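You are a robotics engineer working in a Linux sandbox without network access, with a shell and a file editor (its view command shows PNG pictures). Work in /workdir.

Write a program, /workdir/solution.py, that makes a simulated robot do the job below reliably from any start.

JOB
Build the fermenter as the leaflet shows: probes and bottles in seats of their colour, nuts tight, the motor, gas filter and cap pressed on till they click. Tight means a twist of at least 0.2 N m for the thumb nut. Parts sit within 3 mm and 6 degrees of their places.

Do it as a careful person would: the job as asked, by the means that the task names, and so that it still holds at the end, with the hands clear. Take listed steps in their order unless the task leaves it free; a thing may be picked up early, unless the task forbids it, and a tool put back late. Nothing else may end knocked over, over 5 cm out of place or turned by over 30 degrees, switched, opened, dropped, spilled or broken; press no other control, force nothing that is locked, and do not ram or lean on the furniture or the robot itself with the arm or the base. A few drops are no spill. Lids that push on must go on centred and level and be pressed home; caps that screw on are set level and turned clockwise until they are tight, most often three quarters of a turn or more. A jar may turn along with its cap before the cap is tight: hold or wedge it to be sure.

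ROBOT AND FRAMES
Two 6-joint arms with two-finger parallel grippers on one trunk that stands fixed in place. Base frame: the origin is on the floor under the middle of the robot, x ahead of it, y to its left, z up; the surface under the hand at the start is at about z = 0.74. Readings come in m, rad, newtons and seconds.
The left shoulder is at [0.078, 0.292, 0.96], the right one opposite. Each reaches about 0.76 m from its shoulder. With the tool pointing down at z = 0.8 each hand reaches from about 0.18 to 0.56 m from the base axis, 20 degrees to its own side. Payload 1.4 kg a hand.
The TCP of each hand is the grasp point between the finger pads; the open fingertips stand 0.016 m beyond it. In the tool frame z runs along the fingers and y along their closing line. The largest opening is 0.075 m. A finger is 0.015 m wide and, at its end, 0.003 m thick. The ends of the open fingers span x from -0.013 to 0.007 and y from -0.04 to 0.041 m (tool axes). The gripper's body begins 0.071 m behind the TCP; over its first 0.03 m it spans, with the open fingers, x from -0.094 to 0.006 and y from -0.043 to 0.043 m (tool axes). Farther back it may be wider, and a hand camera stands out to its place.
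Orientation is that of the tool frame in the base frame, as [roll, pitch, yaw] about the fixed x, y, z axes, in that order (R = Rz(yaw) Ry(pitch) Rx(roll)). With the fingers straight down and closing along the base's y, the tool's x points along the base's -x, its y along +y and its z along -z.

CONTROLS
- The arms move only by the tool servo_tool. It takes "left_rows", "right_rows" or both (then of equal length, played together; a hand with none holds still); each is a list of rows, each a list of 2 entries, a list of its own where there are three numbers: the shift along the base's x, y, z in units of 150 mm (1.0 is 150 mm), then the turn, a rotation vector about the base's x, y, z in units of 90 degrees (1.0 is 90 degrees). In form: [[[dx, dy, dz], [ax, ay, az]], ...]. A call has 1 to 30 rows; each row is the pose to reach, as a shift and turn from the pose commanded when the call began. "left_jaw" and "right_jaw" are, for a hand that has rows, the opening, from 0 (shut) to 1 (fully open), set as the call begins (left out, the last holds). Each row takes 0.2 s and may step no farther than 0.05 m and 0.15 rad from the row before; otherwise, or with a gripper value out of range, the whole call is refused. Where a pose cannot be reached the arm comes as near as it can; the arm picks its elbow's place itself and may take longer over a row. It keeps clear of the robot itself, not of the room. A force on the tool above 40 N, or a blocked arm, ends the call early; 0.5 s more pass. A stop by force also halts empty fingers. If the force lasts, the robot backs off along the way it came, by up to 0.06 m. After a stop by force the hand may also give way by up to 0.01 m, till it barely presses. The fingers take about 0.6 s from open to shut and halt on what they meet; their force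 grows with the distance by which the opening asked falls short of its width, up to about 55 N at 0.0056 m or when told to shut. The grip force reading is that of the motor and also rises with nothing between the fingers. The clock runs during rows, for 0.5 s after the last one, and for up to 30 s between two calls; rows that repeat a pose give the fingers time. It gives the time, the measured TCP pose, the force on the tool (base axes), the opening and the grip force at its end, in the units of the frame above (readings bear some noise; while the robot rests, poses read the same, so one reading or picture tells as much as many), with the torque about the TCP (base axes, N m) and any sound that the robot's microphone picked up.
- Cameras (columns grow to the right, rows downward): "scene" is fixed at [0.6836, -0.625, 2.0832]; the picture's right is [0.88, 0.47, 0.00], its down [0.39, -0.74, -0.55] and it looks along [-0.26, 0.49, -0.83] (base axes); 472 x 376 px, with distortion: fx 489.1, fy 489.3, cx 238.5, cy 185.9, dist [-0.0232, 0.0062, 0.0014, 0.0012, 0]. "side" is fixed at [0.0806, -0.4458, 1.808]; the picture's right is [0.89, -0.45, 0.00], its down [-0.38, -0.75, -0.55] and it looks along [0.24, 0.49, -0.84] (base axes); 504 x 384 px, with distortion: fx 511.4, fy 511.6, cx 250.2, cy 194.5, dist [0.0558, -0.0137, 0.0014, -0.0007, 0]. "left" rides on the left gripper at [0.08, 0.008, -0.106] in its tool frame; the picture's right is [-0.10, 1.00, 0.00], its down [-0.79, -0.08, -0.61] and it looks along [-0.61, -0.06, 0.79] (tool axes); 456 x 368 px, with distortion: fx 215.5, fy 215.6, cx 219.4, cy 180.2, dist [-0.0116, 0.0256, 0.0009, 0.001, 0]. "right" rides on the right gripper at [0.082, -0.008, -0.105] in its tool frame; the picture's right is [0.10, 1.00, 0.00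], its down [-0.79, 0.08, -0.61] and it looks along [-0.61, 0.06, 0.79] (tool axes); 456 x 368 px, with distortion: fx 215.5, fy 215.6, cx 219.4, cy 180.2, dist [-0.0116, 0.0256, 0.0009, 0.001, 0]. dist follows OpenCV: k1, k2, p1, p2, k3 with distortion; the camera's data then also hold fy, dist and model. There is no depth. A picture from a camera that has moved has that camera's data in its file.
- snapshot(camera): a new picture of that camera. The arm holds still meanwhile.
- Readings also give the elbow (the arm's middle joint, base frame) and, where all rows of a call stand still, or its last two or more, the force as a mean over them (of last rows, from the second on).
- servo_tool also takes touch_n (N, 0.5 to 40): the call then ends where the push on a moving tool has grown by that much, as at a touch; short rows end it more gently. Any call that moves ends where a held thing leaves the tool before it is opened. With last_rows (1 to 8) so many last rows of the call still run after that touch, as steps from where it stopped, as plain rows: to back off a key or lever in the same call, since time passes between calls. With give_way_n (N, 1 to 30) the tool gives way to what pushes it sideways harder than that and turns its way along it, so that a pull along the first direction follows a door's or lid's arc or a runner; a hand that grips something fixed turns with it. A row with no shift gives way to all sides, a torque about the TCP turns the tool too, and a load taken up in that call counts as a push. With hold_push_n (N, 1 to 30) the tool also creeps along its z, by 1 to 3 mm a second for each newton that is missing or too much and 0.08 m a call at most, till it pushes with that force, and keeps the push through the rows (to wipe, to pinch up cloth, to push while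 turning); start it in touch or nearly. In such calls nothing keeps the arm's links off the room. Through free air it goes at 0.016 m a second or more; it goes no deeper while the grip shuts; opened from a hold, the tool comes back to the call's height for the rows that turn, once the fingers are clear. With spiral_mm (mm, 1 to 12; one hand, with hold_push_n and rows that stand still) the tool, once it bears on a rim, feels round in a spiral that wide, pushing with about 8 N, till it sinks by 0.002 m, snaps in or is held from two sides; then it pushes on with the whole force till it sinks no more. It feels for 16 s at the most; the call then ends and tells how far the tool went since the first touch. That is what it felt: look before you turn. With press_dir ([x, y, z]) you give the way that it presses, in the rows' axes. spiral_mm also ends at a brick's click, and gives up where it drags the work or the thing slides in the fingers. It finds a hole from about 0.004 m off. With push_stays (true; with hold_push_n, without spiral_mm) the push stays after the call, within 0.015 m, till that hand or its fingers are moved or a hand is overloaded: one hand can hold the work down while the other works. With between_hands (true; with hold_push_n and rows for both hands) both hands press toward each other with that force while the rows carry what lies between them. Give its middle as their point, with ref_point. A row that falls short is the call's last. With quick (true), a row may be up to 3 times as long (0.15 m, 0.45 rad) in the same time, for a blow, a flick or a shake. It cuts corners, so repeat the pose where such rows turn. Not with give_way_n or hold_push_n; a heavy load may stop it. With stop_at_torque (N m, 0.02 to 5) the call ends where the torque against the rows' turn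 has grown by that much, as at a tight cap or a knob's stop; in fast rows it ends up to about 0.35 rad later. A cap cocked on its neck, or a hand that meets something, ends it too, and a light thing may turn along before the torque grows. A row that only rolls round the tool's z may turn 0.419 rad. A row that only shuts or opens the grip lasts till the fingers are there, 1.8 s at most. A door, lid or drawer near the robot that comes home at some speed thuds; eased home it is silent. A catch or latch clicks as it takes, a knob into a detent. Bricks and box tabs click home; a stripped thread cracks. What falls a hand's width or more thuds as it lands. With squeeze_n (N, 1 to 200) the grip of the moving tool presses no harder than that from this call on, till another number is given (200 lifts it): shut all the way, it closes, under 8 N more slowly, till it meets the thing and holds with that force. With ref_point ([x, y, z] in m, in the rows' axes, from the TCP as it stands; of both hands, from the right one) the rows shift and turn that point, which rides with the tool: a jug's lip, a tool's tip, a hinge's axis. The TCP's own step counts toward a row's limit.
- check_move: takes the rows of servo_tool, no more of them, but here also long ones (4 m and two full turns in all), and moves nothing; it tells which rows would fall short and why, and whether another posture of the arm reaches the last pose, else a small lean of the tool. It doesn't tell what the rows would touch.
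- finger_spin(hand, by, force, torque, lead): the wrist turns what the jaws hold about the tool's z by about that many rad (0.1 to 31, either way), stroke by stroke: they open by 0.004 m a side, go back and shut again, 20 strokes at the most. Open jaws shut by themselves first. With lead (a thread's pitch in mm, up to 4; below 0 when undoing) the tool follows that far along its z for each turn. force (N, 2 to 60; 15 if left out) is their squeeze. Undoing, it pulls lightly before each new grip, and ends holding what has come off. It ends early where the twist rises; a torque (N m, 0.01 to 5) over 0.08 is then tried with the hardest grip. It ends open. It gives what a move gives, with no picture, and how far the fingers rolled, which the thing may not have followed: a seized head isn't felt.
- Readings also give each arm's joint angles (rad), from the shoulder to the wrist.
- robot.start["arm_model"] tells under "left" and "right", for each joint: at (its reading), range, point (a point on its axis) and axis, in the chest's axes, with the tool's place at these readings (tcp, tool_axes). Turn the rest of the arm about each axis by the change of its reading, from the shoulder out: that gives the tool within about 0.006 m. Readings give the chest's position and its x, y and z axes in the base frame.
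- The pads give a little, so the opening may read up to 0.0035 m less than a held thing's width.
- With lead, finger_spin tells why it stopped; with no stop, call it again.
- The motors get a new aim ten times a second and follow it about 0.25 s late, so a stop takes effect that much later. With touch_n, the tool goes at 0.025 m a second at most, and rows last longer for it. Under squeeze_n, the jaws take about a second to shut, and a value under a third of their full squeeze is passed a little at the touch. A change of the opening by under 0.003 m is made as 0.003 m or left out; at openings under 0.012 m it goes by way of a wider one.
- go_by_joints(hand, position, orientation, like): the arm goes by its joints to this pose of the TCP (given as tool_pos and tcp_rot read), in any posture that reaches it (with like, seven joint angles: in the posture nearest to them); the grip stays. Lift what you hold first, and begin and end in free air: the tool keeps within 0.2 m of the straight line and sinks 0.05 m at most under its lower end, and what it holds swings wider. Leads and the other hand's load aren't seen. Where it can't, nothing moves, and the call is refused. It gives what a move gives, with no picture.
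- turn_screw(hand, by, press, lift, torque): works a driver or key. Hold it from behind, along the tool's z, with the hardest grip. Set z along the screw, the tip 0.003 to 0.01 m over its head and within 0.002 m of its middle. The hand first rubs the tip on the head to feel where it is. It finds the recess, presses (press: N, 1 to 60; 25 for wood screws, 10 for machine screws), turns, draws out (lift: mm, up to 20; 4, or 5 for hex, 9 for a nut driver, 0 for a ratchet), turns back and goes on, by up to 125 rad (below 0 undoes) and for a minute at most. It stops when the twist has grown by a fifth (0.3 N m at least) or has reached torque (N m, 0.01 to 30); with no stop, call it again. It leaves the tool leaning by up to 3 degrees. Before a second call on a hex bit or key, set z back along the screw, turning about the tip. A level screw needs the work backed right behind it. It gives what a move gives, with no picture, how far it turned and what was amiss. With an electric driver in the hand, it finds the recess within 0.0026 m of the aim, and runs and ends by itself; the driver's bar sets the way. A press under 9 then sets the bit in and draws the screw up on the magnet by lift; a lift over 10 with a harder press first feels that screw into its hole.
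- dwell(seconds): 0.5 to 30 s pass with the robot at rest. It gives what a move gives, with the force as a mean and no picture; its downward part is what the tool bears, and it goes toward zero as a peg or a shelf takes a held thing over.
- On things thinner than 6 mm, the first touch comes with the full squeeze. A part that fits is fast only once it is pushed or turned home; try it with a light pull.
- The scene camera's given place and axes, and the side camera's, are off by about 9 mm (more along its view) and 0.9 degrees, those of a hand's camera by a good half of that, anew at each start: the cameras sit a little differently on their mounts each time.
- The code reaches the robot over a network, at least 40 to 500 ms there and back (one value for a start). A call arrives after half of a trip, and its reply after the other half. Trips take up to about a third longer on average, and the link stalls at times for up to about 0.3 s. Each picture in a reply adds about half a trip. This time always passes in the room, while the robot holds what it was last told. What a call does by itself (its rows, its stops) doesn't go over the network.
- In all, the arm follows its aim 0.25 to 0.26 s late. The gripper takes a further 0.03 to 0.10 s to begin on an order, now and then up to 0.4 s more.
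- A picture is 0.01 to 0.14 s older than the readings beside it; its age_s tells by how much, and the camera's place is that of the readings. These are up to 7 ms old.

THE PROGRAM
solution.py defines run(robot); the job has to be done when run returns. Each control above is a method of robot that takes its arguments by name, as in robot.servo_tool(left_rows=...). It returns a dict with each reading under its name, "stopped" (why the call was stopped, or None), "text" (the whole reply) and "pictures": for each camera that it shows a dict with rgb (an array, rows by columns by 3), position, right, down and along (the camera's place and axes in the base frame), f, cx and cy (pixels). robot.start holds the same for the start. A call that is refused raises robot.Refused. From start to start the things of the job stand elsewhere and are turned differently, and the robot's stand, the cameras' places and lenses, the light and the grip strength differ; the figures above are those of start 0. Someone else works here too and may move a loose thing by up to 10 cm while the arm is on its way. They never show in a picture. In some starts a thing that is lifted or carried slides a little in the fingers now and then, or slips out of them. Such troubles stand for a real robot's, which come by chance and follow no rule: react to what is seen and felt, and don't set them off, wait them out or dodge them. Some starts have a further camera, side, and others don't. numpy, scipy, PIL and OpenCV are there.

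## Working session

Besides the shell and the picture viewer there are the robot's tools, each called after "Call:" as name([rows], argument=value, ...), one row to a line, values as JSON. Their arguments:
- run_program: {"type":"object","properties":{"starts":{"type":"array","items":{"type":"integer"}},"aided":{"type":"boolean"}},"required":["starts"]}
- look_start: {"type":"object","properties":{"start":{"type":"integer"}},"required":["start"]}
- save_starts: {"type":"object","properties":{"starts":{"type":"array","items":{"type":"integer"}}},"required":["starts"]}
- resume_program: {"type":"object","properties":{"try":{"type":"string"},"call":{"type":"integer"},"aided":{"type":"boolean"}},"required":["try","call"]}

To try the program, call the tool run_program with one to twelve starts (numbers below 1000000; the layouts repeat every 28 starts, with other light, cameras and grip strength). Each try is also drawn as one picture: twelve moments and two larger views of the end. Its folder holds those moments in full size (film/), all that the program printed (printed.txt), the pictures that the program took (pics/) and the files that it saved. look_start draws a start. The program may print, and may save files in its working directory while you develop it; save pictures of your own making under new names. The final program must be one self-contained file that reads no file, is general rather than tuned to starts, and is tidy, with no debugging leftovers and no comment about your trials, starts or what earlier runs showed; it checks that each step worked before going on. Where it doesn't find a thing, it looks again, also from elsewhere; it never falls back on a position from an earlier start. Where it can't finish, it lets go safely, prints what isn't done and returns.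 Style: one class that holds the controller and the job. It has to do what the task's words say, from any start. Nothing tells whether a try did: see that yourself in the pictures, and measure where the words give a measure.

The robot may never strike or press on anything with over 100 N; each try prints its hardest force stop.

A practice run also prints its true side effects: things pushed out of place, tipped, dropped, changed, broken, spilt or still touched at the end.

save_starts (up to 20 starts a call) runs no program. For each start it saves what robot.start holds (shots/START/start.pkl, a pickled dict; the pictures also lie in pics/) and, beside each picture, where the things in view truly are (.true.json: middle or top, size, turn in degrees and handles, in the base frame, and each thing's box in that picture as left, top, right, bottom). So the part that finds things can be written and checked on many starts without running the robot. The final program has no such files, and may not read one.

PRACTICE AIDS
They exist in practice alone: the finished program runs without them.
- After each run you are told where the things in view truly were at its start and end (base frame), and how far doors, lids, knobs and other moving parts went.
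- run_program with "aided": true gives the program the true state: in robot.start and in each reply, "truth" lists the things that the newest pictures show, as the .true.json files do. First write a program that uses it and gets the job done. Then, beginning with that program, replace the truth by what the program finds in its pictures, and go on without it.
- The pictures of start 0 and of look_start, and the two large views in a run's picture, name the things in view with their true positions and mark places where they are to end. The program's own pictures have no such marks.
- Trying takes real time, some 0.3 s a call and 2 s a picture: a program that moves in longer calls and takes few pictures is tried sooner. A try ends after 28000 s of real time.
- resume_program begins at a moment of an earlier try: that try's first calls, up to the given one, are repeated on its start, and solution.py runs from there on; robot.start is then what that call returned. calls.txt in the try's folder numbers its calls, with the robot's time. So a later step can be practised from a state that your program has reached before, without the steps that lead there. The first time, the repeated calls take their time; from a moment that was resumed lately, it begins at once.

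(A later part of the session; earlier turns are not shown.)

```bash
cd /workdir && cat src/f_state.py src/g_motion.py
```

```text
def require(condition, complaint):
    if not condition:
        raise RuntimeError(complaint)


class Builder:
    """The controller and the job."""

    def __init__(self, robot):
        self.robot = robot
        self.random = np.random.default_rng(0)
        self.nodes, self.covariance, self.views, self.clicked = [], np.zeros((0, 0)), [], False
        self.arms = [self.add_arm(name, robot.start) for name in HANDS]
        self.read(robot.start)
        for arm in self.arms:
            arm.camera.local = inverse(forward(arm.chain, arm.joints)) @ camera_pose(robot.start["pictures"][arm.name])
        self.things = [self.add_thing(name) for name in ("robot", "base", "rack", "leaflet")]
        self.trunk, self.base, self.rack, self.leaflet = self.things
        self.trunk.known = True
        self.attach(self.trunk, None, pose(UP * TABLE_Z), doubt((1, 1, 1), (1, 1, 2)))
        self.parts = [self.add_thing(part.name, part) for part in LEAFLET]
        self.things += self.parts

    # ------------------------------------------------------------ what is where (the Kalman filter)

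    def add_node(self, parent, spread, **fields):
        node = Record(slot=slice(len(self.covariance), len(self.covariance) + 6), basis=np.eye(6), **fields)
        self.nodes.append(node)
        self.covariance = np.pad(self.covariance, (0, 6))
        self.attach(node, parent, np.eye(4), spread)
        return node

    def add_thing(self, name, part=None):
        return self.add_node(None, 0, name=name, part=part, shape=SHAPES[name], known=False, seen=False, placed=False,
                             done=False, hunch=None, play=None, top=None, top_frame=0)

    def add_arm(self, name, start):
        """An arm is a chain of nodes, one for each kind of error, from its stand to its camera."""
        chain = make_chain(start["arm_model"][name], start["chest position"])
        stand = self.add_node(None, doubt((8, 4, 3), (5, 14, 5), pose(chain.points[0])))
        links = self.add_node(stand, doubt(12, 45))
        flange = self.add_node(links, doubt(1.5, 6))
        tool = self.add_node(flange, WOBBLE)
        camera = self.add_node(tool, doubt((4, 4, 7), 6))
        return Record(name=name, chain=chain, stand=stand, links=links, flange=flange, tool=tool, camera=camera,
                      joints=chain.at, aim=chain.at, offsets=np.zeros(6), slack=np.zeros(6), held=None,
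                      drag=np.ones((2, 6)), breakaway=None, calls_in_step=None, parked=False)

    def attach(self, node, parent, local, spread):
        """Sets a node anew, forgetting what was known of it."""
        node.parent, node.local = parent, local
        self.covariance[node.slot] = self.covariance[:, node.slot] = 0
        self.covariance[node.slot, node.slot] = spread

    def rates(self, node):
        """How the errors of all nodes move one of them."""
        rates = np.zeros((6, len(self.covariance)))
        while node:
            rates[:, node.slot] = adjoint(frame_of(node)) @ node.basis
            node = node.parent
        return rates

    def bending(self, arm, joints):
        """How far the joints truly stand from their readings."""
        return arm.offsets + arm.slack + SAG_PER_LEVER * joint_rates(arm.chain, joints, HAND_MIDDLE)[..., 2]

    def pose_links(self, arm):
        joints = arm.joints + self.bending(arm, arm.joints)
        arm.links.local = forward(arm.chain, joints)
        rates = joint_rates(arm.chain, joints, (0, 0, 0)).reshape(6, 2, 3)
        arm.links.basis = (rates @ arm.links.local[:3, :3]).reshape(6, 6).T

    def tools_at(self, arm, joints):
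        bent = joints + self.bending(arm, joints)
        return arm.stand.local @ forward(arm.chain, bent) @ arm.flange.local @ arm.tool.local

    def joints_for(self, arm, tools):
        bent = backward(arm.chain, inverse(arm.stand.local) @ tools @ inverse(arm.flange.local @ arm.tool.local))
        return bent - self.bending(arm, bent - self.bending(arm, bent))

    def read(self, reply):
        """Takes in a reply's readings. What was learnt of an arm's wobble fades as it moves."""
        self.clicked |= any(sound in str(reply.get("heard")) for sound in ("snap", "click"))
        for arm in self.arms:
            reading = {key.removeprefix(arm.name + "_"): value for key, value in reply.items()}
            tool = pose(reading["tool_pos"], Rotation.from_euler("xyz", reading["tcp_rot"]).as_matrix())
            joints = np.array(reading["joint angles"])[JOINTS]
            joints += np.clip(backward(arm.chain, tool) - joints, -0.006, 0.006)
            moved, arm.joints = joints - arm.joints, joints
            arm.slack = np.clip(arm.slack - moved, -BACKLASH, BACKLASH)
            arm.opening, arm.force, arm.moment = reading["opening"], reading["ft_force"], reading["moment"]
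            keep, wobble = np.exp(-length(moved) / 0.8), arm.tool
            wobble.local = pose(keep * wobble.local[:3, 3], keep * rotation_vector(wobble.local))
            self.covariance[wobble.slot] *= keep
            self.covariance[:, wobble.slot] *= keep
            self.covariance[wobble.slot, wobble.slot] += (1 - keep ** 2) * WOBBLE
            self.pose_links(arm)

    def scene(self, view, without=None):
        things = [(thing.shape, frame_of(thing)) for thing in self.things if thing.known and thing is not without]
        return things + [(shape, view.camera @ view.tool) for shape in view.hand]

    def spread_in_view(self, arm, node, frame):
        """How the errors of all nodes move a node against a camera, and the covariance of that."""
        rates = adjoint(inverse(frame)) @ (self.rates(node) - self.rates(arm.camera))
        return rates, rates @ self.covariance @ rates.T

    def correct(self, rates, spread, fit):
        gain = self.covariance @ rates.T @ inverse(np.eye(6) + fit.information @ spread)
        change = gain @ fit.pull
        self.covariance -= gain @ fit.information @ (rates @ self.covariance)
        self.covariance = (self.covariance + self.covariance.T) / 2
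        for node in self.nodes:
            node.local = node.local @ pose(*change[node.slot].reshape(2, 3))
        for arm in self.arms:
            arm.offsets = arm.offsets + change[arm.links.slot]
            self.pose_links(arm)

    def observe(self, arm, view, thing):
        """Fits a thing to the newest view, and corrects everything by it if it shows as it should."""
        frame, others = frame_of(thing), self.scene(view, thing)
        rates, spread = self.spread_in_view(arm, thing, frame)
        distance = length(apply(frame, thing.shape.centre) - view.camera[:3, 3])
        spread += doubt(distance, distance / thing.shape.reach, pose(thing.shape.centre)) * 0.4
        fit = fit_shape(view, thing.shape, frame, spread, others)
        if thing.play is not None and fit.evidence > 8 and (thing is arm.held or fit.support < 0.6):
            shifted = fit_shape(view, thing.shape, frame, spread + thing.play, others)
            if shifted.support > max(fit.support + 0.03 + 1 / fit.evidence, 0.5):
                fit, spread = shifted, spread + thing.play
                self.covariance[thing.slot, thing.slot] += thing.play
        thing.seen = fit.support > 0.38 and fit.support > min(0.36 + 0.02 * fit.shift, 0.56)
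        thing.missed = fit.support < 0.25 and fit.evidence > 10 and distance < 0.35
        if thing.seen:
            self.correct(rates, spread, fit)
            view.camera = frame_of(arm.camera)
        return fit

    def look(self, arm):
        """Takes a picture and corrects everything by the known things in it."""
        view = make_view(self.robot.snapshot(camera=arm.name)["pictures"][arm.name])
        view.camera, view.tool, view.arm = frame_of(arm.camera), inverse(arm.camera.local), arm
        view.hand = finger_shape(arm.opening), palm_shape(arm.opening)
        for thing in [self.base, self.rack, *self.parts]:
            thing.seen = thing.missed = False
            if thing.known and remoteness(view, thing.shape, frame_of(thing)) < 0.35:
                self.observe(arm, view, thing)
        view.spread = self.spread_in_view(arm, None, np.eye(4))[1]
        return view

    # ------------------------------------------------------------ moving an arm

    def play(self, arm, aims, opening=None, **options):
        """Sends joint aims as rows of tool poses."""
        if arm.calls_in_step is None:
            self.fall_in_step(arm)
        aims = np.clip(aims, arm.chain.low, arm.chain.high)
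        aims = even_rows(arm.chain, [arm.aim, *aims], (140 if options.get("quick") else 47) * MM)
        if opening is not None:
            options[arm.name + "_jaw"] = float(np.clip(opening / FULL_OPENING, 0, 1))
        arm.parked = False
        for batch in np.array_split(aims, (len(aims) + 29) // 30):
            start, tools = forward(arm.chain, arm.aim), forward(arm.chain, batch)
            shifts, turns = tools[:, :3, 3] - start[:3, 3], rotation_vector(tools @ inverse(start))
            options[arm.name + "_rows"] = np.stack([shifts / 0.15, turns / (90 * DEG)], 1).tolist()
            reply = self.robot.servo_tool(**options)
            self.read(reply)
            arm.aim, arm.calls_in_step = batch[-1], arm.calls_in_step + 1
            if reply["stopped"] or any("out of reach" in key for key in reply):
                arm.calls_in_step = None
                raise RuntimeError(f"the {arm.name} arm was stopped: {reply['stopped'] or 'out of reach'}")

    def fall_in_step(self, arm):
        """Rows count from the commanded pose, which is never read, so now and then it is set to a known one."""
        arm.aim, arm.calls_in_step = np.clip(self.aims_for(arm, arm.joints), arm.chain.low, arm.chain.high), 0
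        tool = forward(arm.chain, arm.aim)
        angles = Rotation.from_matrix(tool[:3, :3]).as_euler("xyz")
        try:
            self.read(self.robot.go_by_joints(hand=arm.name, position=tool[:3, 3].tolist(),
                                              orientation=angles.tolist(), like=np.insert(arm.aim, 2, 0).tolist()))
        except self.robot.Refused:
            arm.calls_in_step = CALLS_IN_STEP

    def aims_for(self, arm, joints, ways=0.0, push=0.0):
        """Where the soft joints are aimed so as to bear what is held, push down, and slide some ways."""
        weight, middle = 0.0, PINCH
        if arm.held:
            weight, middle = arm.held.part.weight, apply(arm.held.local, UP * arm.held.shape.centre[2])
        strain = (weight - push) * joint_rates(arm.chain, joints, middle)[..., 2] / STIFFNESS
        levers = joint_rates(arm.chain, joints, HAND_MIDDLE)[..., 2]
        lag = (FRICTION_LAG + LAG_PER_LEVER * abs(levers)) * (1 + weight / 25) * np.where(ways > 0, *arm.drag)
        return joints + strain + DROOP_PER_LEVER * levers + ways * lag

    def glide(self, arm, path, stride, opening=None, free=True):
        """Follows a path of joint angles with each aim ahead by its joint's friction, which free moves measure."""
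        rows = even_rows(arm.chain, [arm.joints, *path], stride)
        steps = np.diff([arm.joints, *rows], axis=0)
        aims, rest = self.aims_for(arm, rows, np.clip(steps / 0.0008, -1, 1)), self.aims_for(arm, rows[-1])
        self.play(arm, [*aims, aims[-1], aims[-1], rest], opening)
        if free and len(rows) > 2:
            steady = np.array([(steps[-3:] > 0.004).all(0), (steps[-3:] < -0.004).all(0)])
            short = np.clip((rows[-1] - arm.joints) / (aims[-1] - rest + 1e-9), -0.4, 0.4)
            arm.drag = np.clip(arm.drag + (0.1 if arm.held else 0.3) * short * steady, 0.3, 2)

    def slide(self, arm, goal, stride=10 * MM, opening=None, free=True):
        """Moves the tool straight to a pose."""
        start = frame_of(arm.tool)
        move = inverse(start) @ goal
        shares = np.linspace(0, 1, int(length(move[:3, 3]) / stride) + 2)[1:]
        tools = np.array([start @ pose(share * move[:3, 3], share * rotation_vector(move)) for share in shares])
        self.glide(arm, self.joints_for(arm, tools), 1.2 * stride, opening, free)

    def steer(self, arm, miss, tolerance, joints=WRIST[:2]):
        """Nudges wrist joints, which yield smoothly to short pulses, till a function of the tool pose is near zero."""
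        for count in range(8):
            misses = np.array([miss(tool) for tool in self.tools_at(arm, arm.joints + 1e-3 * np.eye(7, 6))])
            if length(misses[6]) < tolerance * (1 + count / 8):
                break
            wanted, before = np.zeros(6), arm.joints
            wanted[joints] = np.clip(np.linalg.solve((misses[joints] - misses[6]).T, -1e-3 * misses[6]), -0.04, 0.04)
            ways = np.sign(wanted) * (abs(wanted) > min(2 * tolerance, 0.9 * abs(wanted).max()))
            pulse = ways * (abs(wanted) / 0.7 + np.where(ways > 0, *arm.breakaway))
            self.play(arm, self.aims_for(arm, before) + np.outer((1, 1, 0.3), pulse))
            short = np.clip(1.1 * (wanted - arm.joints + before) * ways, -0.005, 0.005)
            arm.breakaway = np.clip(arm.breakaway + short * [ways > 0, ways < 0], 0.001, 0.03)

    def set_jaws(self, arm, opening, squeeze=200):
        """Moves the fingers while the arm rests without strain."""
        self.play(arm, [arm.joints] * (8 if opening == 0 else 4), opening, squeeze_n=squeeze)

    def reliefs(self, without=None, fitted=()):
        """Height maps of what stands on the table, as it is now or once some more parts are fitted."""
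        things = [thing for thing in self.things if (thing.known or thing in fitted) and thing is not without
                  and all(thing is not arm.held for arm in self.arms)]
        for thing in things:
            frame = self.final_frame(thing) if thing in fitted else frame_of(thing)
            if abs((frame - thing.top_frame) * (0.1, 0.1, 0.1, 1)).max() > 0.5 * MM:
                thing.top, thing.top_frame = top_view(thing.shape, frame), frame
        return reliefs_of(thing.top for thing in things)

    def hazard(self, arm, joints, opening, reliefs, passing=False):
        """The cost of how near the arm comes to things, at each of some joint angles."""
        points, shares = hand_points(opening)
        tools, moves = self.tools_at(arm, joints), link_moves(arm.chain, joints)
        cost = crowding(reliefs, scatter(tools, points), 1.0 if passing else shares)
        cost += crowding(reliefs, scatter(arm.stand.local @ moves[ELBOW], forearm_points(arm.chain)))
        near = np.flatnonzero(tools[:, 0, 3] < 0.33)
        as_read = scatter(moves[-1][near] @ arm.chain.tool, points)
        cost[near] += CROWDING_COST[-1] * (abs(as_read - TRUNK_MIDDLE) < TRUNK_GUARD).all(2).any(1)
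        if passing and arm.held:
            cost += crowding(reliefs, scatter(tools @ arm.held.local, arm.held.shape.skin))
        return cost

    def awkwardness(self, arm, tools, opening, reliefs, passing=False):
        """The cost of tool poses, for the joints and for what stands near; infinite where one won't do."""
        joints = self.joints_for(arm, tools)
        room = joint_room(arm.chain, joints)
        cost = np.where(room > 0.04, 5 * np.clip(1 - room / 0.25, 0, 1) ** 2, np.inf)
        cost += 4 * (joints[:, 4] - np.pi / 2) ** 2
        for batch in np.array_split(np.flatnonzero(room > 0.04), len(tools) // 300 + 1):
            if len(batch):
                cost[batch] += self.hazard(arm, joints[batch], opening, reliefs, passing)
        return np.where(cost < CROWDING_COST[-1], cost, np.inf)

    def travel(self, arm, goal, opening=None):
        """Takes the tool up, across and down to a pose, with the other arm out of the way."""
        for other in self.arms:
            if other is not arm:
                self.park(other)
        self.cross(arm, goal, opening)

    def park(self, arm):
        if not arm.parked:
            side = np.sign(arm.chain.points[0, 1])
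            self.cross(arm, pose((0.22, 0.56 * side, 1.04)) @ pointing(side, 0.3))
            arm.parked = True

    def ladder(self, arm, tool, opening, reliefs):
        """Joint angles that lift the tool in steps, with the hazard up to each. The steps go aside from what
        stands close, and lean the tool outward where reach runs short."""
        rungs, hazards = [self.joints_for(arm, tool)], [0]
        while tool[2, 3] < 1.2:
            foot = apply(tool @ arm.held.local, (0, 0, 0)) if arm.held else tool[:3, 3]
            across = unit(np.cross(UP, foot - arm.chain.points[0]))
            tools = RUNGS[:, None] @ hinge(across, -np.arange(0, 20, 2) * DEG, foot) @ tool
            within = joint_room(arm.chain, self.joints_for(arm, tools)) > 0.04
            ways = np.flatnonzero(within.any(1))
            if not len(ways):
                break
            tools = tools[ways, within.argmax(1)[ways]]
            joints = self.joints_for(arm, tools)
            costs = self.hazard(arm, joints, opening, reliefs, True) + np.where(ways, 0.5, 0.02)
            tool = tools[costs.argmin()]
            rungs.append(joints[costs.argmin()])
            hazards.append(hazards[-1] + costs.min())
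        return np.array(rungs), hazards

    def cross(self, arm, goal, opening=None):
        if arm.calls_in_step is None or arm.calls_in_step >= CALLS_IN_STEP:
            self.fall_in_step(arm)
        arm.breakaway = np.full((2, 6), 0.009 + 0.001 * (arm.held.part.weight if arm.held else 0))
        start, reliefs, width = frame_of(arm.tool), self.reliefs(), opening or arm.opening
        (up, climb), (down, descent) = self.ladder(arm, start, width, reliefs), self.ladder(arm, goal, width, reliefs)
        routes = {}
        for height in np.arange(min(start[2, 3], goal[2, 3]), 1.25, RUNG):
            i, j = (int(np.clip(round((height - tool[2, 3]) / RUNG), 0, len(rungs) - 1))
                    for tool, rungs in ((start, up), (goal, down)))
            hazard = self.hazard(arm, even_rows(arm.chain, [up[i], down[j]], 12 * MM), width, reliefs, True)
            routes[i, j] = climb[i] + 5 * hazard.sum() + descent[j]
            if not hazard.any():
                break
        i, j = min(routes, key=routes.get)
        self.glide(arm, [*up[1:i + 1], *down[j::-1]], 35 * MM, opening)
```

```bash
cd /workdir && cat src/h_search.py src/a_head.py src/b_math.py
```

```text
    # ------------------------------------------------------------ finding things

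    def best_view(self, arm, spots, wanted, earlier=(), low=0.98):
        """The high pose, unlike some earlier ones, that shows most of the wanted spots, and how well it shows each."""
        count, shoulder = 900, arm.chain.points[0]
        bearing, radius, height, twist, tilt = self.random.uniform((-1.3, 0.2, low, -1.7, -0.3),
                                                                   (1.3, 0.5, low + 0.08, 1.7, 0.6), (count, 5)).T
        tools = pointing(bearing + twist, tilt) @ hinge((1, 0, 0), self.random.uniform(-0.4, 0.4, count))
        tools[:, :3, 3] = np.c_[shoulder[0] + radius * np.cos(bearing), shoulder[1] + radius * np.sin(bearing), height]
        reliefs = self.reliefs()
        tools = tools[self.awkwardness(arm, tools, FULL_OPENING, reliefs, True) < 2.5]
        shown = visibility(tools @ arm.camera.local, spots, reliefs[..., 0])
        gain = shown @ wanted
        for joints in earlier:
            gain *= np.minimum(length((self.joints_for(arm, tools) - joints) * (1, 1, 1, 1, 2, 1)), 1.5)
        return tools[gain.argmax()], shown[gain.argmax()]

    def keep(self, view):
        """Keeps a view for finding things, tied to the base."""
        view.open, view.anchor = open_table(view, self.scene(view)), inverse(frame_of(self.base)) @ view.camera
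        self.views = self.views[-19:] + [view]

    def observe_fingers(self, arm, view):
        fingers, palm = view.hand
        rates, spread = self.spread_in_view(arm, arm.tool, frame_of(arm.tool))
        spread += doubt(0.2, 3)
        fit = fit_shape(view, fingers, frame_of(arm.tool), spread, [(palm, frame_of(arm.tool))])
        if fit.support > 0.5:
            self.correct(rates, spread, fit)
            view.camera, view.tool = frame_of(arm.camera), inverse(arm.camera.local)

    def calibrate(self, arm):
        """Learns an arm's errors from views of its own fingers and of the base."""
        spots, earlier = np.mgrid[-0.1:0.11:0.04, -0.14:0.15:0.04, 0.05:0.06].reshape(3, -1).T, []
        for _ in range(14):
            middle = frame_of(self.base)[:3, 3] if self.base.known else (0.38, self.random.uniform(0, 0.2), TABLE_Z)
            self.travel(arm, self.best_view(arm, middle + spots, np.ones(len(spots)), earlier)[0], FULL_OPENING)
            view = self.look(arm)
            self.observe_fingers(arm, view)
            if not self.base.known:
                self.keep(view)
                if self.locate(self.base):
                    self.observe(arm, view, self.base)
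                self.base.known, self.views = self.base.seen, []
            if self.base.seen:
                self.observe(arm, view, self.trunk)
                self.keep(view)
                earlier.append(arm.joints)
            if len(earlier) == 4:
                return
        raise RuntimeError("the base is not to be seen")

    def weigh(self, thing, frame, spread):
        """Fits a thing near a pose to the kept views. Returns how well they bear it out, and the fitted pose."""
        trust = evidence = count = 0
        for view in sorted(self.views, key=lambda view: remoteness(view, thing.shape, frame)):
            if remoteness(view, thing.shape, frame) > 0.5 or count == (4 if thing.part else 8):
                break
            to_thing = adjoint(inverse(frame))
            unsure = spread + (doubt(1.2, 4) if self.base.known else to_thing @ view.spread @ to_thing.T)
            fit = fit_shape(view, thing.shape, frame, unsure, self.scene(view, thing))
            trust, evidence = trust + fit.support * fit.evidence, evidence + fit.evidence
            count += fit.evidence > 0
            if fit.support > 0.4:
                gain = spread @ inverse(np.eye(6) + fit.information @ unsure)
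                frame = frame @ pose(*(gain @ fit.pull).reshape(2, 3))
                spread = spread - 0.8 * gain @ fit.information @ spread
            if count == 2 and trust < 0.1 * evidence:
                break
        return trust / (evidence + 4), frame

    def candidates(self, thing):
        """Poses at which a thing may be, with the node that each rests on and how unsure it is."""
        part = thing.part
        if part and part.hangs and self.rack.known:
            for berth in self.rack_berths(thing):
                yield self.rack, frame_of(berth), doubt((1, 1, 0.3), (15, 15, 0), pose(UP * part.hangs))
        taken, reach = self.reliefs(self.trunk)[..., 0] > TABLE_Z + MM, (5, 5, 0.2) if part else (15, 25, 0)
        if thing is self.leaflet:
            taken[:map_cells(apply(frame_of(self.base), self.base.shape.high))[0]] = True
        for attitude in [np.eye(4)] + (part.lies if part else []):
            turns = attitude[2, 2] < 0.9 or thing.name == "head"
            headings = np.arange(0, 360, 6) if turns else np.zeros(1) if part else np.arange(-24, 25, 3)
            spread = doubt(reach, (0, 0, 60 * (len(headings) > 1)), inverse(attitude))
            for frame in likely_places(self.views, thing.shape, attitude, headings * DEG, taken, 5):
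                yield self.base if self.base.known else None, frame, spread

    def locate(self, thing):
        """Looks for a thing in the kept views."""
        for view in self.views:
            view.camera = frame_of(self.base) @ view.anchor
        best = Record(score=0)
        for parent, frame, spread in self.candidates(thing):
            score, frame = self.weigh(thing, frame, spread)
            if score > best.score:
                best = Record(score=score, parent=parent, frame=frame, spread=spread)
            if score > 0.6 and thing is not self.leaflet:
                break
        thing.hunch = best.frame[:3, 3] if best.score > 0.2 else None
        if best.score > 0.42:
            self.attach(thing, best.parent, inverse(frame_of(best.parent)) @ best.frame,
                        best.spread * (4 if thing is self.base else 1))
            thing.known, thing.play = True, best.spread if thing.part else None
            for view in self.views:
                view.open = np.minimum(view.open, open_table(view, [(thing.shape, best.frame)]))
        return thing.known

    def locate_all(self):
        for name in SEARCH_ORDER:
            for thing in self.things:
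                if thing.name == name and not thing.known:
                    self.locate(thing)

    def survey(self, sought, middle, extent, limit):
        """Looks over the table from ever new places, around a point first, until some things are found."""
        (x0, y0), (x1, y1) = WORK_AREA
        spots = np.mgrid[x0:x1:0.025, y0:y1:0.025, TABLE_Z + 0.012:1].reshape(3, -1).T
        wanted = 1 / (1 + length((spots - middle)[:, :2] / extent) ** 6)
        for view in self.views:
            wanted *= 1 - 0.6 * visibility(view.camera[None], spots, self.reliefs()[..., 0])[0]
        next_try = 0.45 * wanted.sum()
        for count in range(limit):
            wanted *= heights_at(self.reliefs()[..., 3], spots) < spots[:, 2] + 5 * MM
            low = 0.89 if count > 10 and count % 2 else 0.98
            offers = [(arm, *self.best_view(arm, spots, wanted, low=low)) for arm in self.arms if not arm.held]
            arm, tool, shown = max(offers, key=lambda offer: offer[2] @ wanted / (1 + offer[0].parked))
            self.travel(arm, tool, FULL_OPENING)
            self.keep(self.look(arm))
            wanted *= 1 - 0.7 * shown
            if len(self.views) > 1 and (wanted.sum() < next_try or count % 5 == 4):
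                self.locate_all()
                if all(thing.known for thing in sought):
                    return
                for thing in sought:
                    if not thing.known and thing.hunch is not None:
                        wanted[length(spots - thing.hunch).argsort()[:4]] += 0.1 * wanted.sum()
                next_try = 0.55 * wanted.sum()

    def search(self, thing):
        """Looks afresh for a thing, from where it was last known outward."""
        self.views = []
        self.survey([thing], frame_of(thing)[:3, 3], 0.12 if thing.parent else 1.0, 30)
        require(thing.known, "it is nowhere to be seen")
"""Builds the bench fermenter with two soft, imprecise arms.

Every part is known by its shape. The hand cameras fit these shapes to the edges in their
pictures; one Kalman filter turns the fits into the places of the parts, the way a part
sits in the fingers, and the errors of the arms and the cameras.
"""
import itertools
from types import SimpleNamespace as Record

import cv2
import numpy as np
from numpy.linalg import inv as inverse
from scipy.spatial import ConvexHull
from scipy.spatial.transform import Rotation

MM = 1e-3
DEG = np.pi / 180
TABLE_Z = 0.74
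HANDS = ("left", "right")
UP = np.array([0.0, 0.0, 1.0])


# ---------------------------------------------------------------- poses (4x4, singly or stacked)

def length(vectors):
    return np.sqrt(np.square(vectors).sum(-1))


def unit(vectors):
    return vectors / np.maximum(length(vectors), 1e-12)[..., None]


def wrap(angle):
    return (angle + np.pi) % (2 * np.pi) - np.pi


def polar(radius, degrees):
    return radius * np.cos(degrees * DEG), radius * np.sin(degrees * DEG)


def skew(v):
    return np.array([[0, -v[2], v[1]], [v[2], 0, -v[0]], [-v[1], v[0], 0]], float)


def pose(position=(0, 0, 0), turn=(0, 0, 0)):
    """A pose from a position and a rotation vector or matrix."""
    result = np.eye(4)
    result[:3, :3] = turn if np.ndim(turn) == 2 else cv2.Rodrigues(np.array(turn, float))[0]
    result[:3, 3] = position
    return result


def hinge(axis, angles, point=(0, 0, 0)):
    """The moves that turn about an axis through a point."""
    across = np.zeros((4, 4))
    across[:3, :3] = skew(axis)
    across[:3, 3] = -skew(axis) @ point
    angles = np.asarray(angles)[..., None, None]
    return np.eye(4) + np.sin(angles) * across + (1 - np.cos(angles)) * (across @ across)


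def apply(frame, points):
    """Many points in one frame, or one point in many."""
    return np.asarray(points, float) @ frame[..., :3, :3].swapaxes(-1, -2) + frame[..., :3, 3]


def raised(frame, height):
    return pose(UP * height) @ frame


def is_upright(frame):
    return frame[2, 2] > 0.9


def rotation_vector(frame):
    return Rotation.from_matrix(frame[..., :3, :3]).as_rotvec()


def adjoint(frame):
    """Carries a small move (shift, turn) from a frame's own axes to those it is given in."""
    turn = frame[:3, :3]
    return np.block([[turn, skew(frame[:3, 3]) @ turn], [np.zeros((3, 3)), turn]])


def swing(axis, start, end):
    """The angle about an axis from one direction to another."""
    return np.arctan2(np.cross(start, end) @ axis, (start * end).sum(-1) - (start @ axis) * (end @ axis))


def frame_of(node):
    """The pose in the base frame of a node, which has a parent node and a local pose."""
    return np.eye(4) if node is None else frame_of(node.parent) @ node.local


def doubt(shift, turn, frame=None):
    """The covariance of a pose that is unsure by so many mm and mrad about a frame within it."""
    spread = np.diag(np.r_[np.ones(3) * shift, np.ones(3) * turn] * 1e-3)
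    if frame is not None:
        spread = adjoint(frame) @ spread
    return spread @ spread.T


# ---------------------------------------------------------------- arm geometry

JOINTS = [0, 1, 3, 4, 5, 6]
SHOULDER, ELBOW, WRIST = 1, 2, [3, 4, 5]
STIFFNESS = np.array([80.0, 80.0, 80.0, 10.0, 10.0, 10.0])
FRICTION_LAG = np.array([0.004, 0.0, 0.002, 0.014, 0.015, 0.013])
LAG_PER_LEVER = np.array([0.0, 0.05, 0.048, 0.0, 0.0, 0.0])
DROOP_PER_LEVER = np.array([0.0, 0.005, 0.012, 0.0, 0.0, 0.0])
BACKLASH = np.array([0.0016, 0.0, 0.0, 0.0006, 0.0014, 0.001])
SAG_PER_LEVER = np.array([0.0, -0.028, 0.004, -0.082, -0.138, 0.0])
HAND_MIDDLE = (-0.044, 0.0, -0.12)


def make_chain(model, chest):
    points = np.array(model["point"])[JOINTS] + chest
    axes = unit(np.array(model["axis"])[JOINTS])
    at, (low, high) = np.array(model["at"])[JOINTS], np.array(model["range"])[JOINTS].T
    tool = pose(np.add(model["tcp"], chest), Rotation.from_matrix(np.transpose(model["tool_axes"])).as_matrix())
    wrist = points[5] + axes[5] * ((points[4] - points[5]) @ axes[5])
    bend = swing(axes[1], points[2] - points[1], points[3] - points[2])
    low[ELBOW] = at[ELBOW] - bend + 0.3
    return Record(points=points, axes=axes, at=at, low=low + 0.01, high=high - 0.01, tool=tool, wrist=wrist, bend=bend)


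def link_moves(chain, joints):
    turns = (hinge(chain.axes[k], joints[..., k] - chain.at[k], chain.points[k]) for k in range(6))
    return list(itertools.accumulate(turns, np.matmul))


def forward(chain, joints):
    return link_moves(chain, joints)[-1] @ chain.tool


def joint_rates(chain, joints, point):
    """For each joint, how a turn of it shifts a point of the tool and turns the tool."""
    moves = link_moves(chain, joints)
    spot = apply(moves[-1] @ chain.tool, point)
    axes = np.stack([move[..., :3, :3] @ axis for move, axis in zip(moves, chain.axes)], -2)
    levers = np.stack([spot - apply(move, centre) for move, centre in zip(moves, chain.points)], -2)
    return np.concatenate([np.cross(axes, levers), axes], -1)


def backward(chain, tools):
    """The joint angles for tool poses. Out of reach, the elbow comes out straight."""
    def solve(tools):
        points, axes = chain.points, chain.axes
        move = tools @ inverse(chain.tool)
        waist = swing(axes[0], chain.wrist - points[0], apply(move, chain.wrist) - points[0])
        move = hinge(axes[0], -waist, points[0]) @ move
        pitch = swing(axes[1], axes[5], move[..., :3, :3] @ axes[5])
        reach = apply(move, chain.wrist) + apply(hinge(axes[1], pitch), points[3] - chain.wrist) - points[1]
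        move = hinge(axes[1], -pitch) @ move
        lean = swing(axes[4], axes[5], move[..., :3, :3] @ axes[5])
        roll = swing(axes[5], axes[4], (hinge(axes[4], -lean) @ move)[..., :3, :3] @ axes[4])
        upper, fore = length(points[2] - points[1]), length(points[3] - points[2])
        bend = np.arccos(np.clip((length(reach) ** 2 - upper ** 2 - fore ** 2) / (2 * upper * fore), -1, 1))
        lift = swing(axes[1], points[2] - points[1], reach)
        lift = lift - np.arctan2(fore * np.sin(bend), upper + fore * np.cos(bend))
        bend = bend - chain.bend
        return wrap(chain.at + np.stack([waist, lift, bend, pitch - lift - bend, lean, roll], -1))

    rough = solve(tools)
    return rough + np.clip(rough - solve(forward(chain, rough)), -0.01, 0.01)


def joint_room(chain, joints):
    return np.minimum(joints - chain.low, chain.high - joints).min(-1)


def even_rows(chain, path, stride):
    """The joint angles, after the first of a path, that step the tool by at most a stride."""
    rows = []
    for start, end in zip(path, path[1:]):
        tools = forward(chain, np.linspace(start, end, 9))
        steps = inverse(tools[:-1]) @ tools[1:]
        longest = max(length(steps[:, :3, 3]).max(), length(rotation_vector(steps)).max() / 3)
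        rows.extend(np.linspace(start, end, int(8 * longest / stride) + 2)[1:])
    return np.array(rows)
```

```bash
cd /workdir && cat dev.py dev2.py sm.py ov.py ed.py fk.sh
```

```text
# ================= development wrapper
import pickle, time, traceback, sys, os
np.set_printoptions(precision=1, suppress=True, linewidth=200)
cv2.setNumThreads(1)
TRUE={'vessel':'culture vessel','cage':'baffle cage','ring':'sealing ring','head':'fermenter head','nut':'thumb nut','stirrer':'stirrer','green tube':'green gas tube','black tube':'black sampling tube','blue probe':'blue acidity probe','yellow probe':'yellow temperature probe','motor':'stirrer motor','condenser':'red condenser','filter':'gas filter','acid bottle':'acid bottle','alkali bottle':'alkali bottle','vial':'inoculum vial'}
D=Record(calls=0,pics=0,t=0,fits=[],log=None,last=None,reply=None,depth=0)
def say(*a):
    print(f'[{D.calls} p{D.pics} {D.t:.0f}s c{time.process_time():.0f}]'+' '*D.depth,*a,file=D.log,flush=True)
class Spy:
    def __init__(s,r): s.r=r; s.start=r.start; s.Refused=r.Refused
    def __getattr__(s,n):
        def f(**k):
            D.calls+=1
            try: o=getattr(s.r,n)(**k)
            except s.Refused as e: say('REFUSED',n,e); raise
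            D.t=o.get('time_s',D.t)
            if D.t>TMAX: say('TIME OUT'); raise SystemExit
            if n=='snapshot': D.pics+=1; D.last=o
            else:
                D.reply=o
                odd=[(x,o[x]) for x in o if not x.startswith(('left_','right_','chest','left joints allow','right joints allow')) and x not in('text','time_s','pictures','truth') and o[x] is not None]
                if odd: say('REPLY',str(odd)[:300])
                pickle.dump((D.calls,n,k,{x:v for x,v in o.items() if x not in('pictures','text')}),D.cf); D.cf.flush()
            return o
        return f
def patch(name):
    def deco(g):
        old=getattr(Builder,name,None)
        if old: setattr(Builder,name,lambda s,*a,**k:g(old,s,*a,**k))
    return deco
@patch('observe')
def _(old,s,arm,view,thing,*a,**k):
    f0=frame_of(thing); c0=view.camera; sp=s.spread_in_view(arm,thing,f0)[1]
    fit=old(s,arm,view,thing,*a,**k); D.fits.append(dict(name=thing.name,i=s.things.index(thing),f0=f0,c0=c0,spread=sp,play=thing.play,fit=fit)); return fit
@patch('look')
def _(old,s,arm,*a,**k):
    D.fits=[]
    try: return old(s,arm,*a,**k)
    finally:
        p=dict(D.last['pictures'][arm.name]); p['rgb']=cv2.imencode('.png',np.asarray(p['rgb'],np.uint8))[1]
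        pickle.dump(dict(n=D.pics,call=D.calls,arm=arm.name,pic=p,camera=frame_of(arm.camera),tool=frame_of(arm.tool),opening=arm.opening,joints=arm.joints,held=arm.held and s.things.index(arm.held),things=[(t.name,frame_of(t),t.known) for t in s.things],fits=D.fits,truth=D.last.get('truth')),D.lf); D.lf.flush()
        say('look',arm.name[0],' '.join(f"{f['name'][:6]}:{f['fit'].support:.2f}/{f['fit'].evidence:.0f}/{getattr(f['fit'],'shift',0):.1f}" for f in D.fits if f['fit'].evidence))
@patch('weigh')
def _(old,s,thing,*a):
    r=old(s,thing,*a); D.w.append(f'{r[0]:.2f}@{r[1][0,3]*1e3:.0f},{r[1][1,3]*1e3:.0f}'); return r
@patch('locate')
def _(old,s,thing,*a,**k):
    D.w=[]; r=old(s,thing,*a,**k); c=apply(frame_of(thing),(0,0,thing.shape.height/2))
    e=[c-np.array(t['centre']) for t in D.truth if t['name']==TRUE.get(thing.name)]
    say('locate',thing.name,r,*D.w,'err',min(e,key=length)*1e3 if e and r else ''); return r
def dump(s,name):
    d=dict(s.__dict__); d.pop('robot'); d['views']=[]; pickle.dump((d,D.calls,D.pics),open(name,'wb'))
#DEV2
def run(robot):
    D.log=open('log.txt','w'); D.lf=open('looks.pkl','wb'); D.cf=open('calls.pkl','wb')
    st=int(os.getcwd().split('start')[-1].split('_')[0]); D.start=st; sys.path.append('/workdir'); from lay import truth; D.truth=truth(st%28)
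    D.B=np.array([t for t in D.truth if 'yellow' in t['name']][0]['centre'])+(-.10025,.24835,-.09)
    try:
        if robot.start.get('time_s',1)>0.5:
            s=Builder.__new__(Builder); d,D.calls,D.pics=pickle.load(open(open('/workdir/resume.txt').read().strip(),'rb')); s.__dict__.update(d); s.robot=Spy(robot)
            for t,p in zip(s.parts,LEAFLET): t.part=p
            for t in s.things: t.shape=SHAPES[t.name]
            resumed(s)
        else:
            s=Builder(Spy(robot)); s.build()
    except SystemExit: pass
    except Exception: say('EXC',traceback.format_exc())
    import resource; say('END mem',resource.getrusage(0).ru_maxrss//1000)
def tr(s,thing):
    T=[t for t in (D.last.get('truth') or []) if t['name']==TRUE.get(thing.name)]
    if not T: return ''
    c=apply(frame_of(thing),(0,0,thing.shape.height/2)); t=min(T,key=lambda t:length(c-t['centre']))
    return f"TRUE {(np.array(t['handles'][0] if thing.name=='head' and 0 else t['centre'])-D.B)*1e3} z {np.array(t['foot_top_z'])*1e3-740} tilt {t['tilt']} yaw {t['yaw']} est {apply(inverse(frame_of(s.base)),c)*1e3}"
def att(T): z=T[:3,2]; return f'{T[:3,3]*1e3} tilt {np.arccos(-z[2])/DEG:.0f} hd {np.arctan2(-T[0,1],T[1,1])/DEG:.0f}'
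def six(T): return f'{T[:3,3]*1e3}{rotation_vector(T)*1e3}'
def arm_state(a): return f'op {a.opening*1e3:.1f} F {np.array(a.force)} M {a.moment}'
@patch('survey')
def _(old,s,*a):
    r=old(s,*a)
    for a in s.arms: say(a.name,'off',a.offsets*1e3,'stand',(apply(a.stand.local,a.chain.points[0])-a.chain.points[0])*1e3,rotation_vector(a.stand.local)*1e3,'flange',six(a.flange.local),'drag',a.drag.ravel())
    say('base',six(frame_of(s.base)),'rack',s.rack.local[:3,3]*1e3,'leaflet',six(s.leaflet.local)); return r
@patch('assemble')
def _(old,s):
    dump(s,'stateA.pkl'); say('==== ASSEMBLE')
    if STOP==0: raise SystemExit
    old(s); say('==== ALL DONE'); after(s)
@patch('persist')
def _(old,s,thing,action,*a):
    if action.__name__!='fit': return old(s,thing,action,*a)
    if thing.done: return
    i=s.parts.index(thing); dump(s,f'state{i}.pkl'); say('==== STEP',i,thing.name)
    if i>=STOP: raise SystemExit
    return old(s,thing,action,*a)
@patch('carry')
def _(old,s,thing,m,*a):
    say('plan',thing.name,m.arm.name,f'cost {m.cost:.1f}','held' if m.arm.held else att(frame_of(thing)@m.turn@m.hold),m.opening,'home' if m.berth.home else frame_of(m.berth)[:3,3]*1e3); return old(s,thing,m,*a)
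@patch('turn')
def _(old,s,arm,tools,opening=None,**k):
    r=old(s,arm,tools,opening,**k)
    if not opening: say(' turned',opening,apply(frame_of(arm.tool)-tools[-1],PINCH)*1e3,f'q6 {arm.joints[5]:.3f}',(arm.aim-arm.joints)*1e3,arm_state(arm),D.reply[arm.name+'_finger_force'])
    return r
@patch('screw')
def _(old,s,nut,*a):
    say('screw',s.parts.index(nut),a); r=old(s,nut,*a); say('SCREWED',r,s.place_in(s.home_berth(nut),nut)*1e3,tr(s,nut),'| head',tr(s,s.parts[3])); return r
@patch('recover')
def _(old,s,thing,*a):
    r=old(s,thing,*a); say('RECOVERED',thing.known,tr(s,thing)); return r
def print(*a,**k):
    import builtins
    if 'file' not in k: say('PRINT',*a)
    else: builtins.print(*a,**k)
@patch('slide')
def _(old,s,arm,goal,*a,**k):
    r=old(s,arm,goal,*a,**k); say(' slide err',(frame_of(arm.tool)-goal)[:3,3]*1e3,arm_state(arm)); return r
@patch('cross')
def _(old,s,arm,goal,*a,**k):
    r=old(s,arm,goal,*a,**k); say(' cross',arm.name[0],att(goal),'err',(frame_of(arm.tool)-goal)[:3,3]*1e3); return r
@patch('steer')
def _(old,s,arm,miss,*a,**k):
    m=miss(frame_of(arm.tool)); c=D.calls; r=old(s,arm,miss,*a,**k); say(' steer',m*1e3,'->',miss(frame_of(arm.tool))*1e3,D.calls-c); return r
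@patch('set_jaws')
def _(old,s,arm,*a,**k):
    r=old(s,arm,*a,**k); say(' jaws',a[:1],arm_state(arm),D.reply[arm.name+'_finger_force']); return r
@patch('put')
def _(old,s,arm,berth,*a): D.berth=berth; return old(s,arm,berth,*a)
def inb(s,t): P=inverse(frame_of(D.berth))@frame_of(t); return f'in berth {P[:3,3]*1e3} axis {P[:2,2]*1e3}'
@patch('dip')
def _(old,s,arm,*a):
    q=arm.joints; r=old(s,arm,*a); say(' dip',*((inb(s,arm.held),'gates',np.array([e for _,e in D.berth.gates])*1e3) if arm.held else ()),f'want {a[1]*1e3:.1f}','dq',(arm.joints-q)*1e3,arm_state(arm)); return r
@patch('press')
def _(old,s,arm,*a):
    r=old(s,arm,*a); say(' press',a,s.clicked,inb(s,arm.held) if arm.held else '',arm_state(arm)); return r
@patch('check_hold')
def _(old,s,arm,*a):
    t=arm.held; l=t.local; r=old(s,arm,*a); say(' hold moved',six(pose(-PINCH)@t.local@inverse(l)@pose(PINCH)),tr(s,t)); return r
@patch('let_go')
def _(old,s,arm,*a):
    t=arm.held; r=old(s,arm,*a); say(' LET GO',t.name,t.seen,inb(s,t),tr(s,t)); return r
def resumed(s): s.assemble()
import sys,glob,re,itertools
for d in sorted(glob.glob(f'/workdir/runs/{sys.argv[1]}_start*'),key=lambda d:int(d.split('start')[-1])):
    out=[]; last=''
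    for l in open(d+'/log.txt'):
        m=re.match(r'\[(\d+) p\d+ (\d+)s c(\d+)\] +(.*)',l)
        if not m:
            if re.match(r'\w*(Error|Exception)',l): out.append(('EXC '+l.strip()[:70],''))
            continue
        c,t,cpu,x=m.groups()
        if x.startswith('==== '): last=x[5:]
        if x.startswith('PRINT'): out.append((x[6:].replace('the ','')[:60],c))
        if x.startswith(('REFUSED','TIME OUT')): out.append((x[:90],c))
        if x.startswith('REPLY') and 'snap' not in x and 'left the tool' not in x and 'stops so' not in x and 'blocked' not in x and 'out of reach' not in x: out.append((x[6:70],c))
    print(d.split('start')[-1],f'[{last} {t}s cpu{cpu}]','; '.join(f'{g[0][1]}:{k}'+(f' x{len(g)}' if len(g)>1 else '') for k,g in ((k,list(g)) for k,g in itertools.groupby(out,lambda o:o[0])))[:int(sys.argv[2]) if len(sys.argv)>2 else 600])
"""ov.py run 'idx list' cols scale [crop cx,cy,w,h in flipped px] [raw]"""
import sys,pickle,glob
from prog import *
from tools import up,grid,label
def looks(d):
    d=glob.glob(f'runs/{d}*')[0] if not d.startswith('runs') else d
    f=open(d+'/looks.pkl','rb'); L={}
    while 1:
        try: l=pickle.load(f)
        except Exception: return L
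        L[l['n']]=l
def mkview(l):
    p=dict(l['pic']); p['rgb']=cv2.imdecode(p['rgb'],1); v=make_view(p); v.camera=l['camera']; v.tool=inverse(l['camera'])@l['tool']; v.hand=finger_shape(l['opening']),palm_shape(l['opening']); return v
def draw(l,s,raw=False,crop=None):
    v=mkview(l); im=np.ascontiguousarray(up((v.rgb[...,::-1]*300).clip(0,255).astype(np.uint8),s))
    sc=[(SHAPES[n],f) for n,f,k in l['things'] if k]+[(h,l['tool']) for h in v.hand]
    if not raw:
        for i,(sh,f) in enumerate(sc):
            e=visible_edges(v,sh,f,sc[:i]+sc[i+1:])
            for x,y in (e.pixels+.5)*s-.5: cv2.circle(im,(round(x),round(y)),1 if s>2.5 else 0,(0,255,0) if i<len(sc)-2 else (255,0,255),-1)
    im=im[::-1,::-1]
    if crop: x,y,w,h=crop; im=im[int(max(0,y-h/2)*s):int((y+h/2)*s),int(max(0,x-w/2)*s):int((x+w/2)*s)]
    return label(im,l['n'])
if __name__=='__main__':
    L=looks(sys.argv[1]); s=float(sys.argv[4]); crop=[eval(a) for a in sys.argv[5:] if ',' in a]
    cv2.imwrite('v/a.png',grid([draw(L[i],s,'raw' in sys.argv,crop and crop[0]) for i in eval(sys.argv[2]) if i in L],int(sys.argv[3])))
import re,glob
def find(key):
    r=[p for p in sorted(glob.glob('/workdir/src/*.py')) if key in open(p).read()]
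    assert len(r)==1,(key,r); return r[0]
def rep(a,b,n=1):
    p=find(a); s=open(p).read(); assert s.count(a)==n,(a,s.count(a)); open(p,'w').write(s.replace(a,b))
def span(name,ind):
    key=f'\n{ind}def {name}('; p=find(key); s=open(p).read(); a=s.index(key)+1
    m=re.search(r'\n\n+'+(' {0,4}' if ind else '')+r'\S',s[a:]); b=a+m.start()+1 if m else len(s)
    return p,s,a,b
def put(code,after=None):
    """replace (or insert after) functions"""
    code=code.strip('\n'); ind='    ' if code.startswith(' ') else ''
    for part in re.split(r'\n\n+(?='+ind+'def )',code):
        name=re.match(r'\s*def (\w+)',part).group(1)
        try: p,s,a,b=span(name,ind); s=s[:a]+part+'\n'+s[b:]
        except AssertionError: p,s,a,b=span(after,ind); s=s[:b]+('\n' if ind else '\n\n')+part+'\n'+s[b:]
        open(p,'w').write(s); after=name
def cut(name,ind='    '):
    p,s,a,b=span(name,ind); open(p,'w').write(s[:a].rstrip('\n')+'\n'+s[b:])
cd /workdir; (python fake.py "list($1)[::2]" > /tmp/a.txt 2>&1 &  python fake.py "list($1)[1::2]" > /tmp/b.txt 2>&1; wait); cat /tmp/a.txt /tmp/b.txt | sort -s -n | cut -c1-330
```

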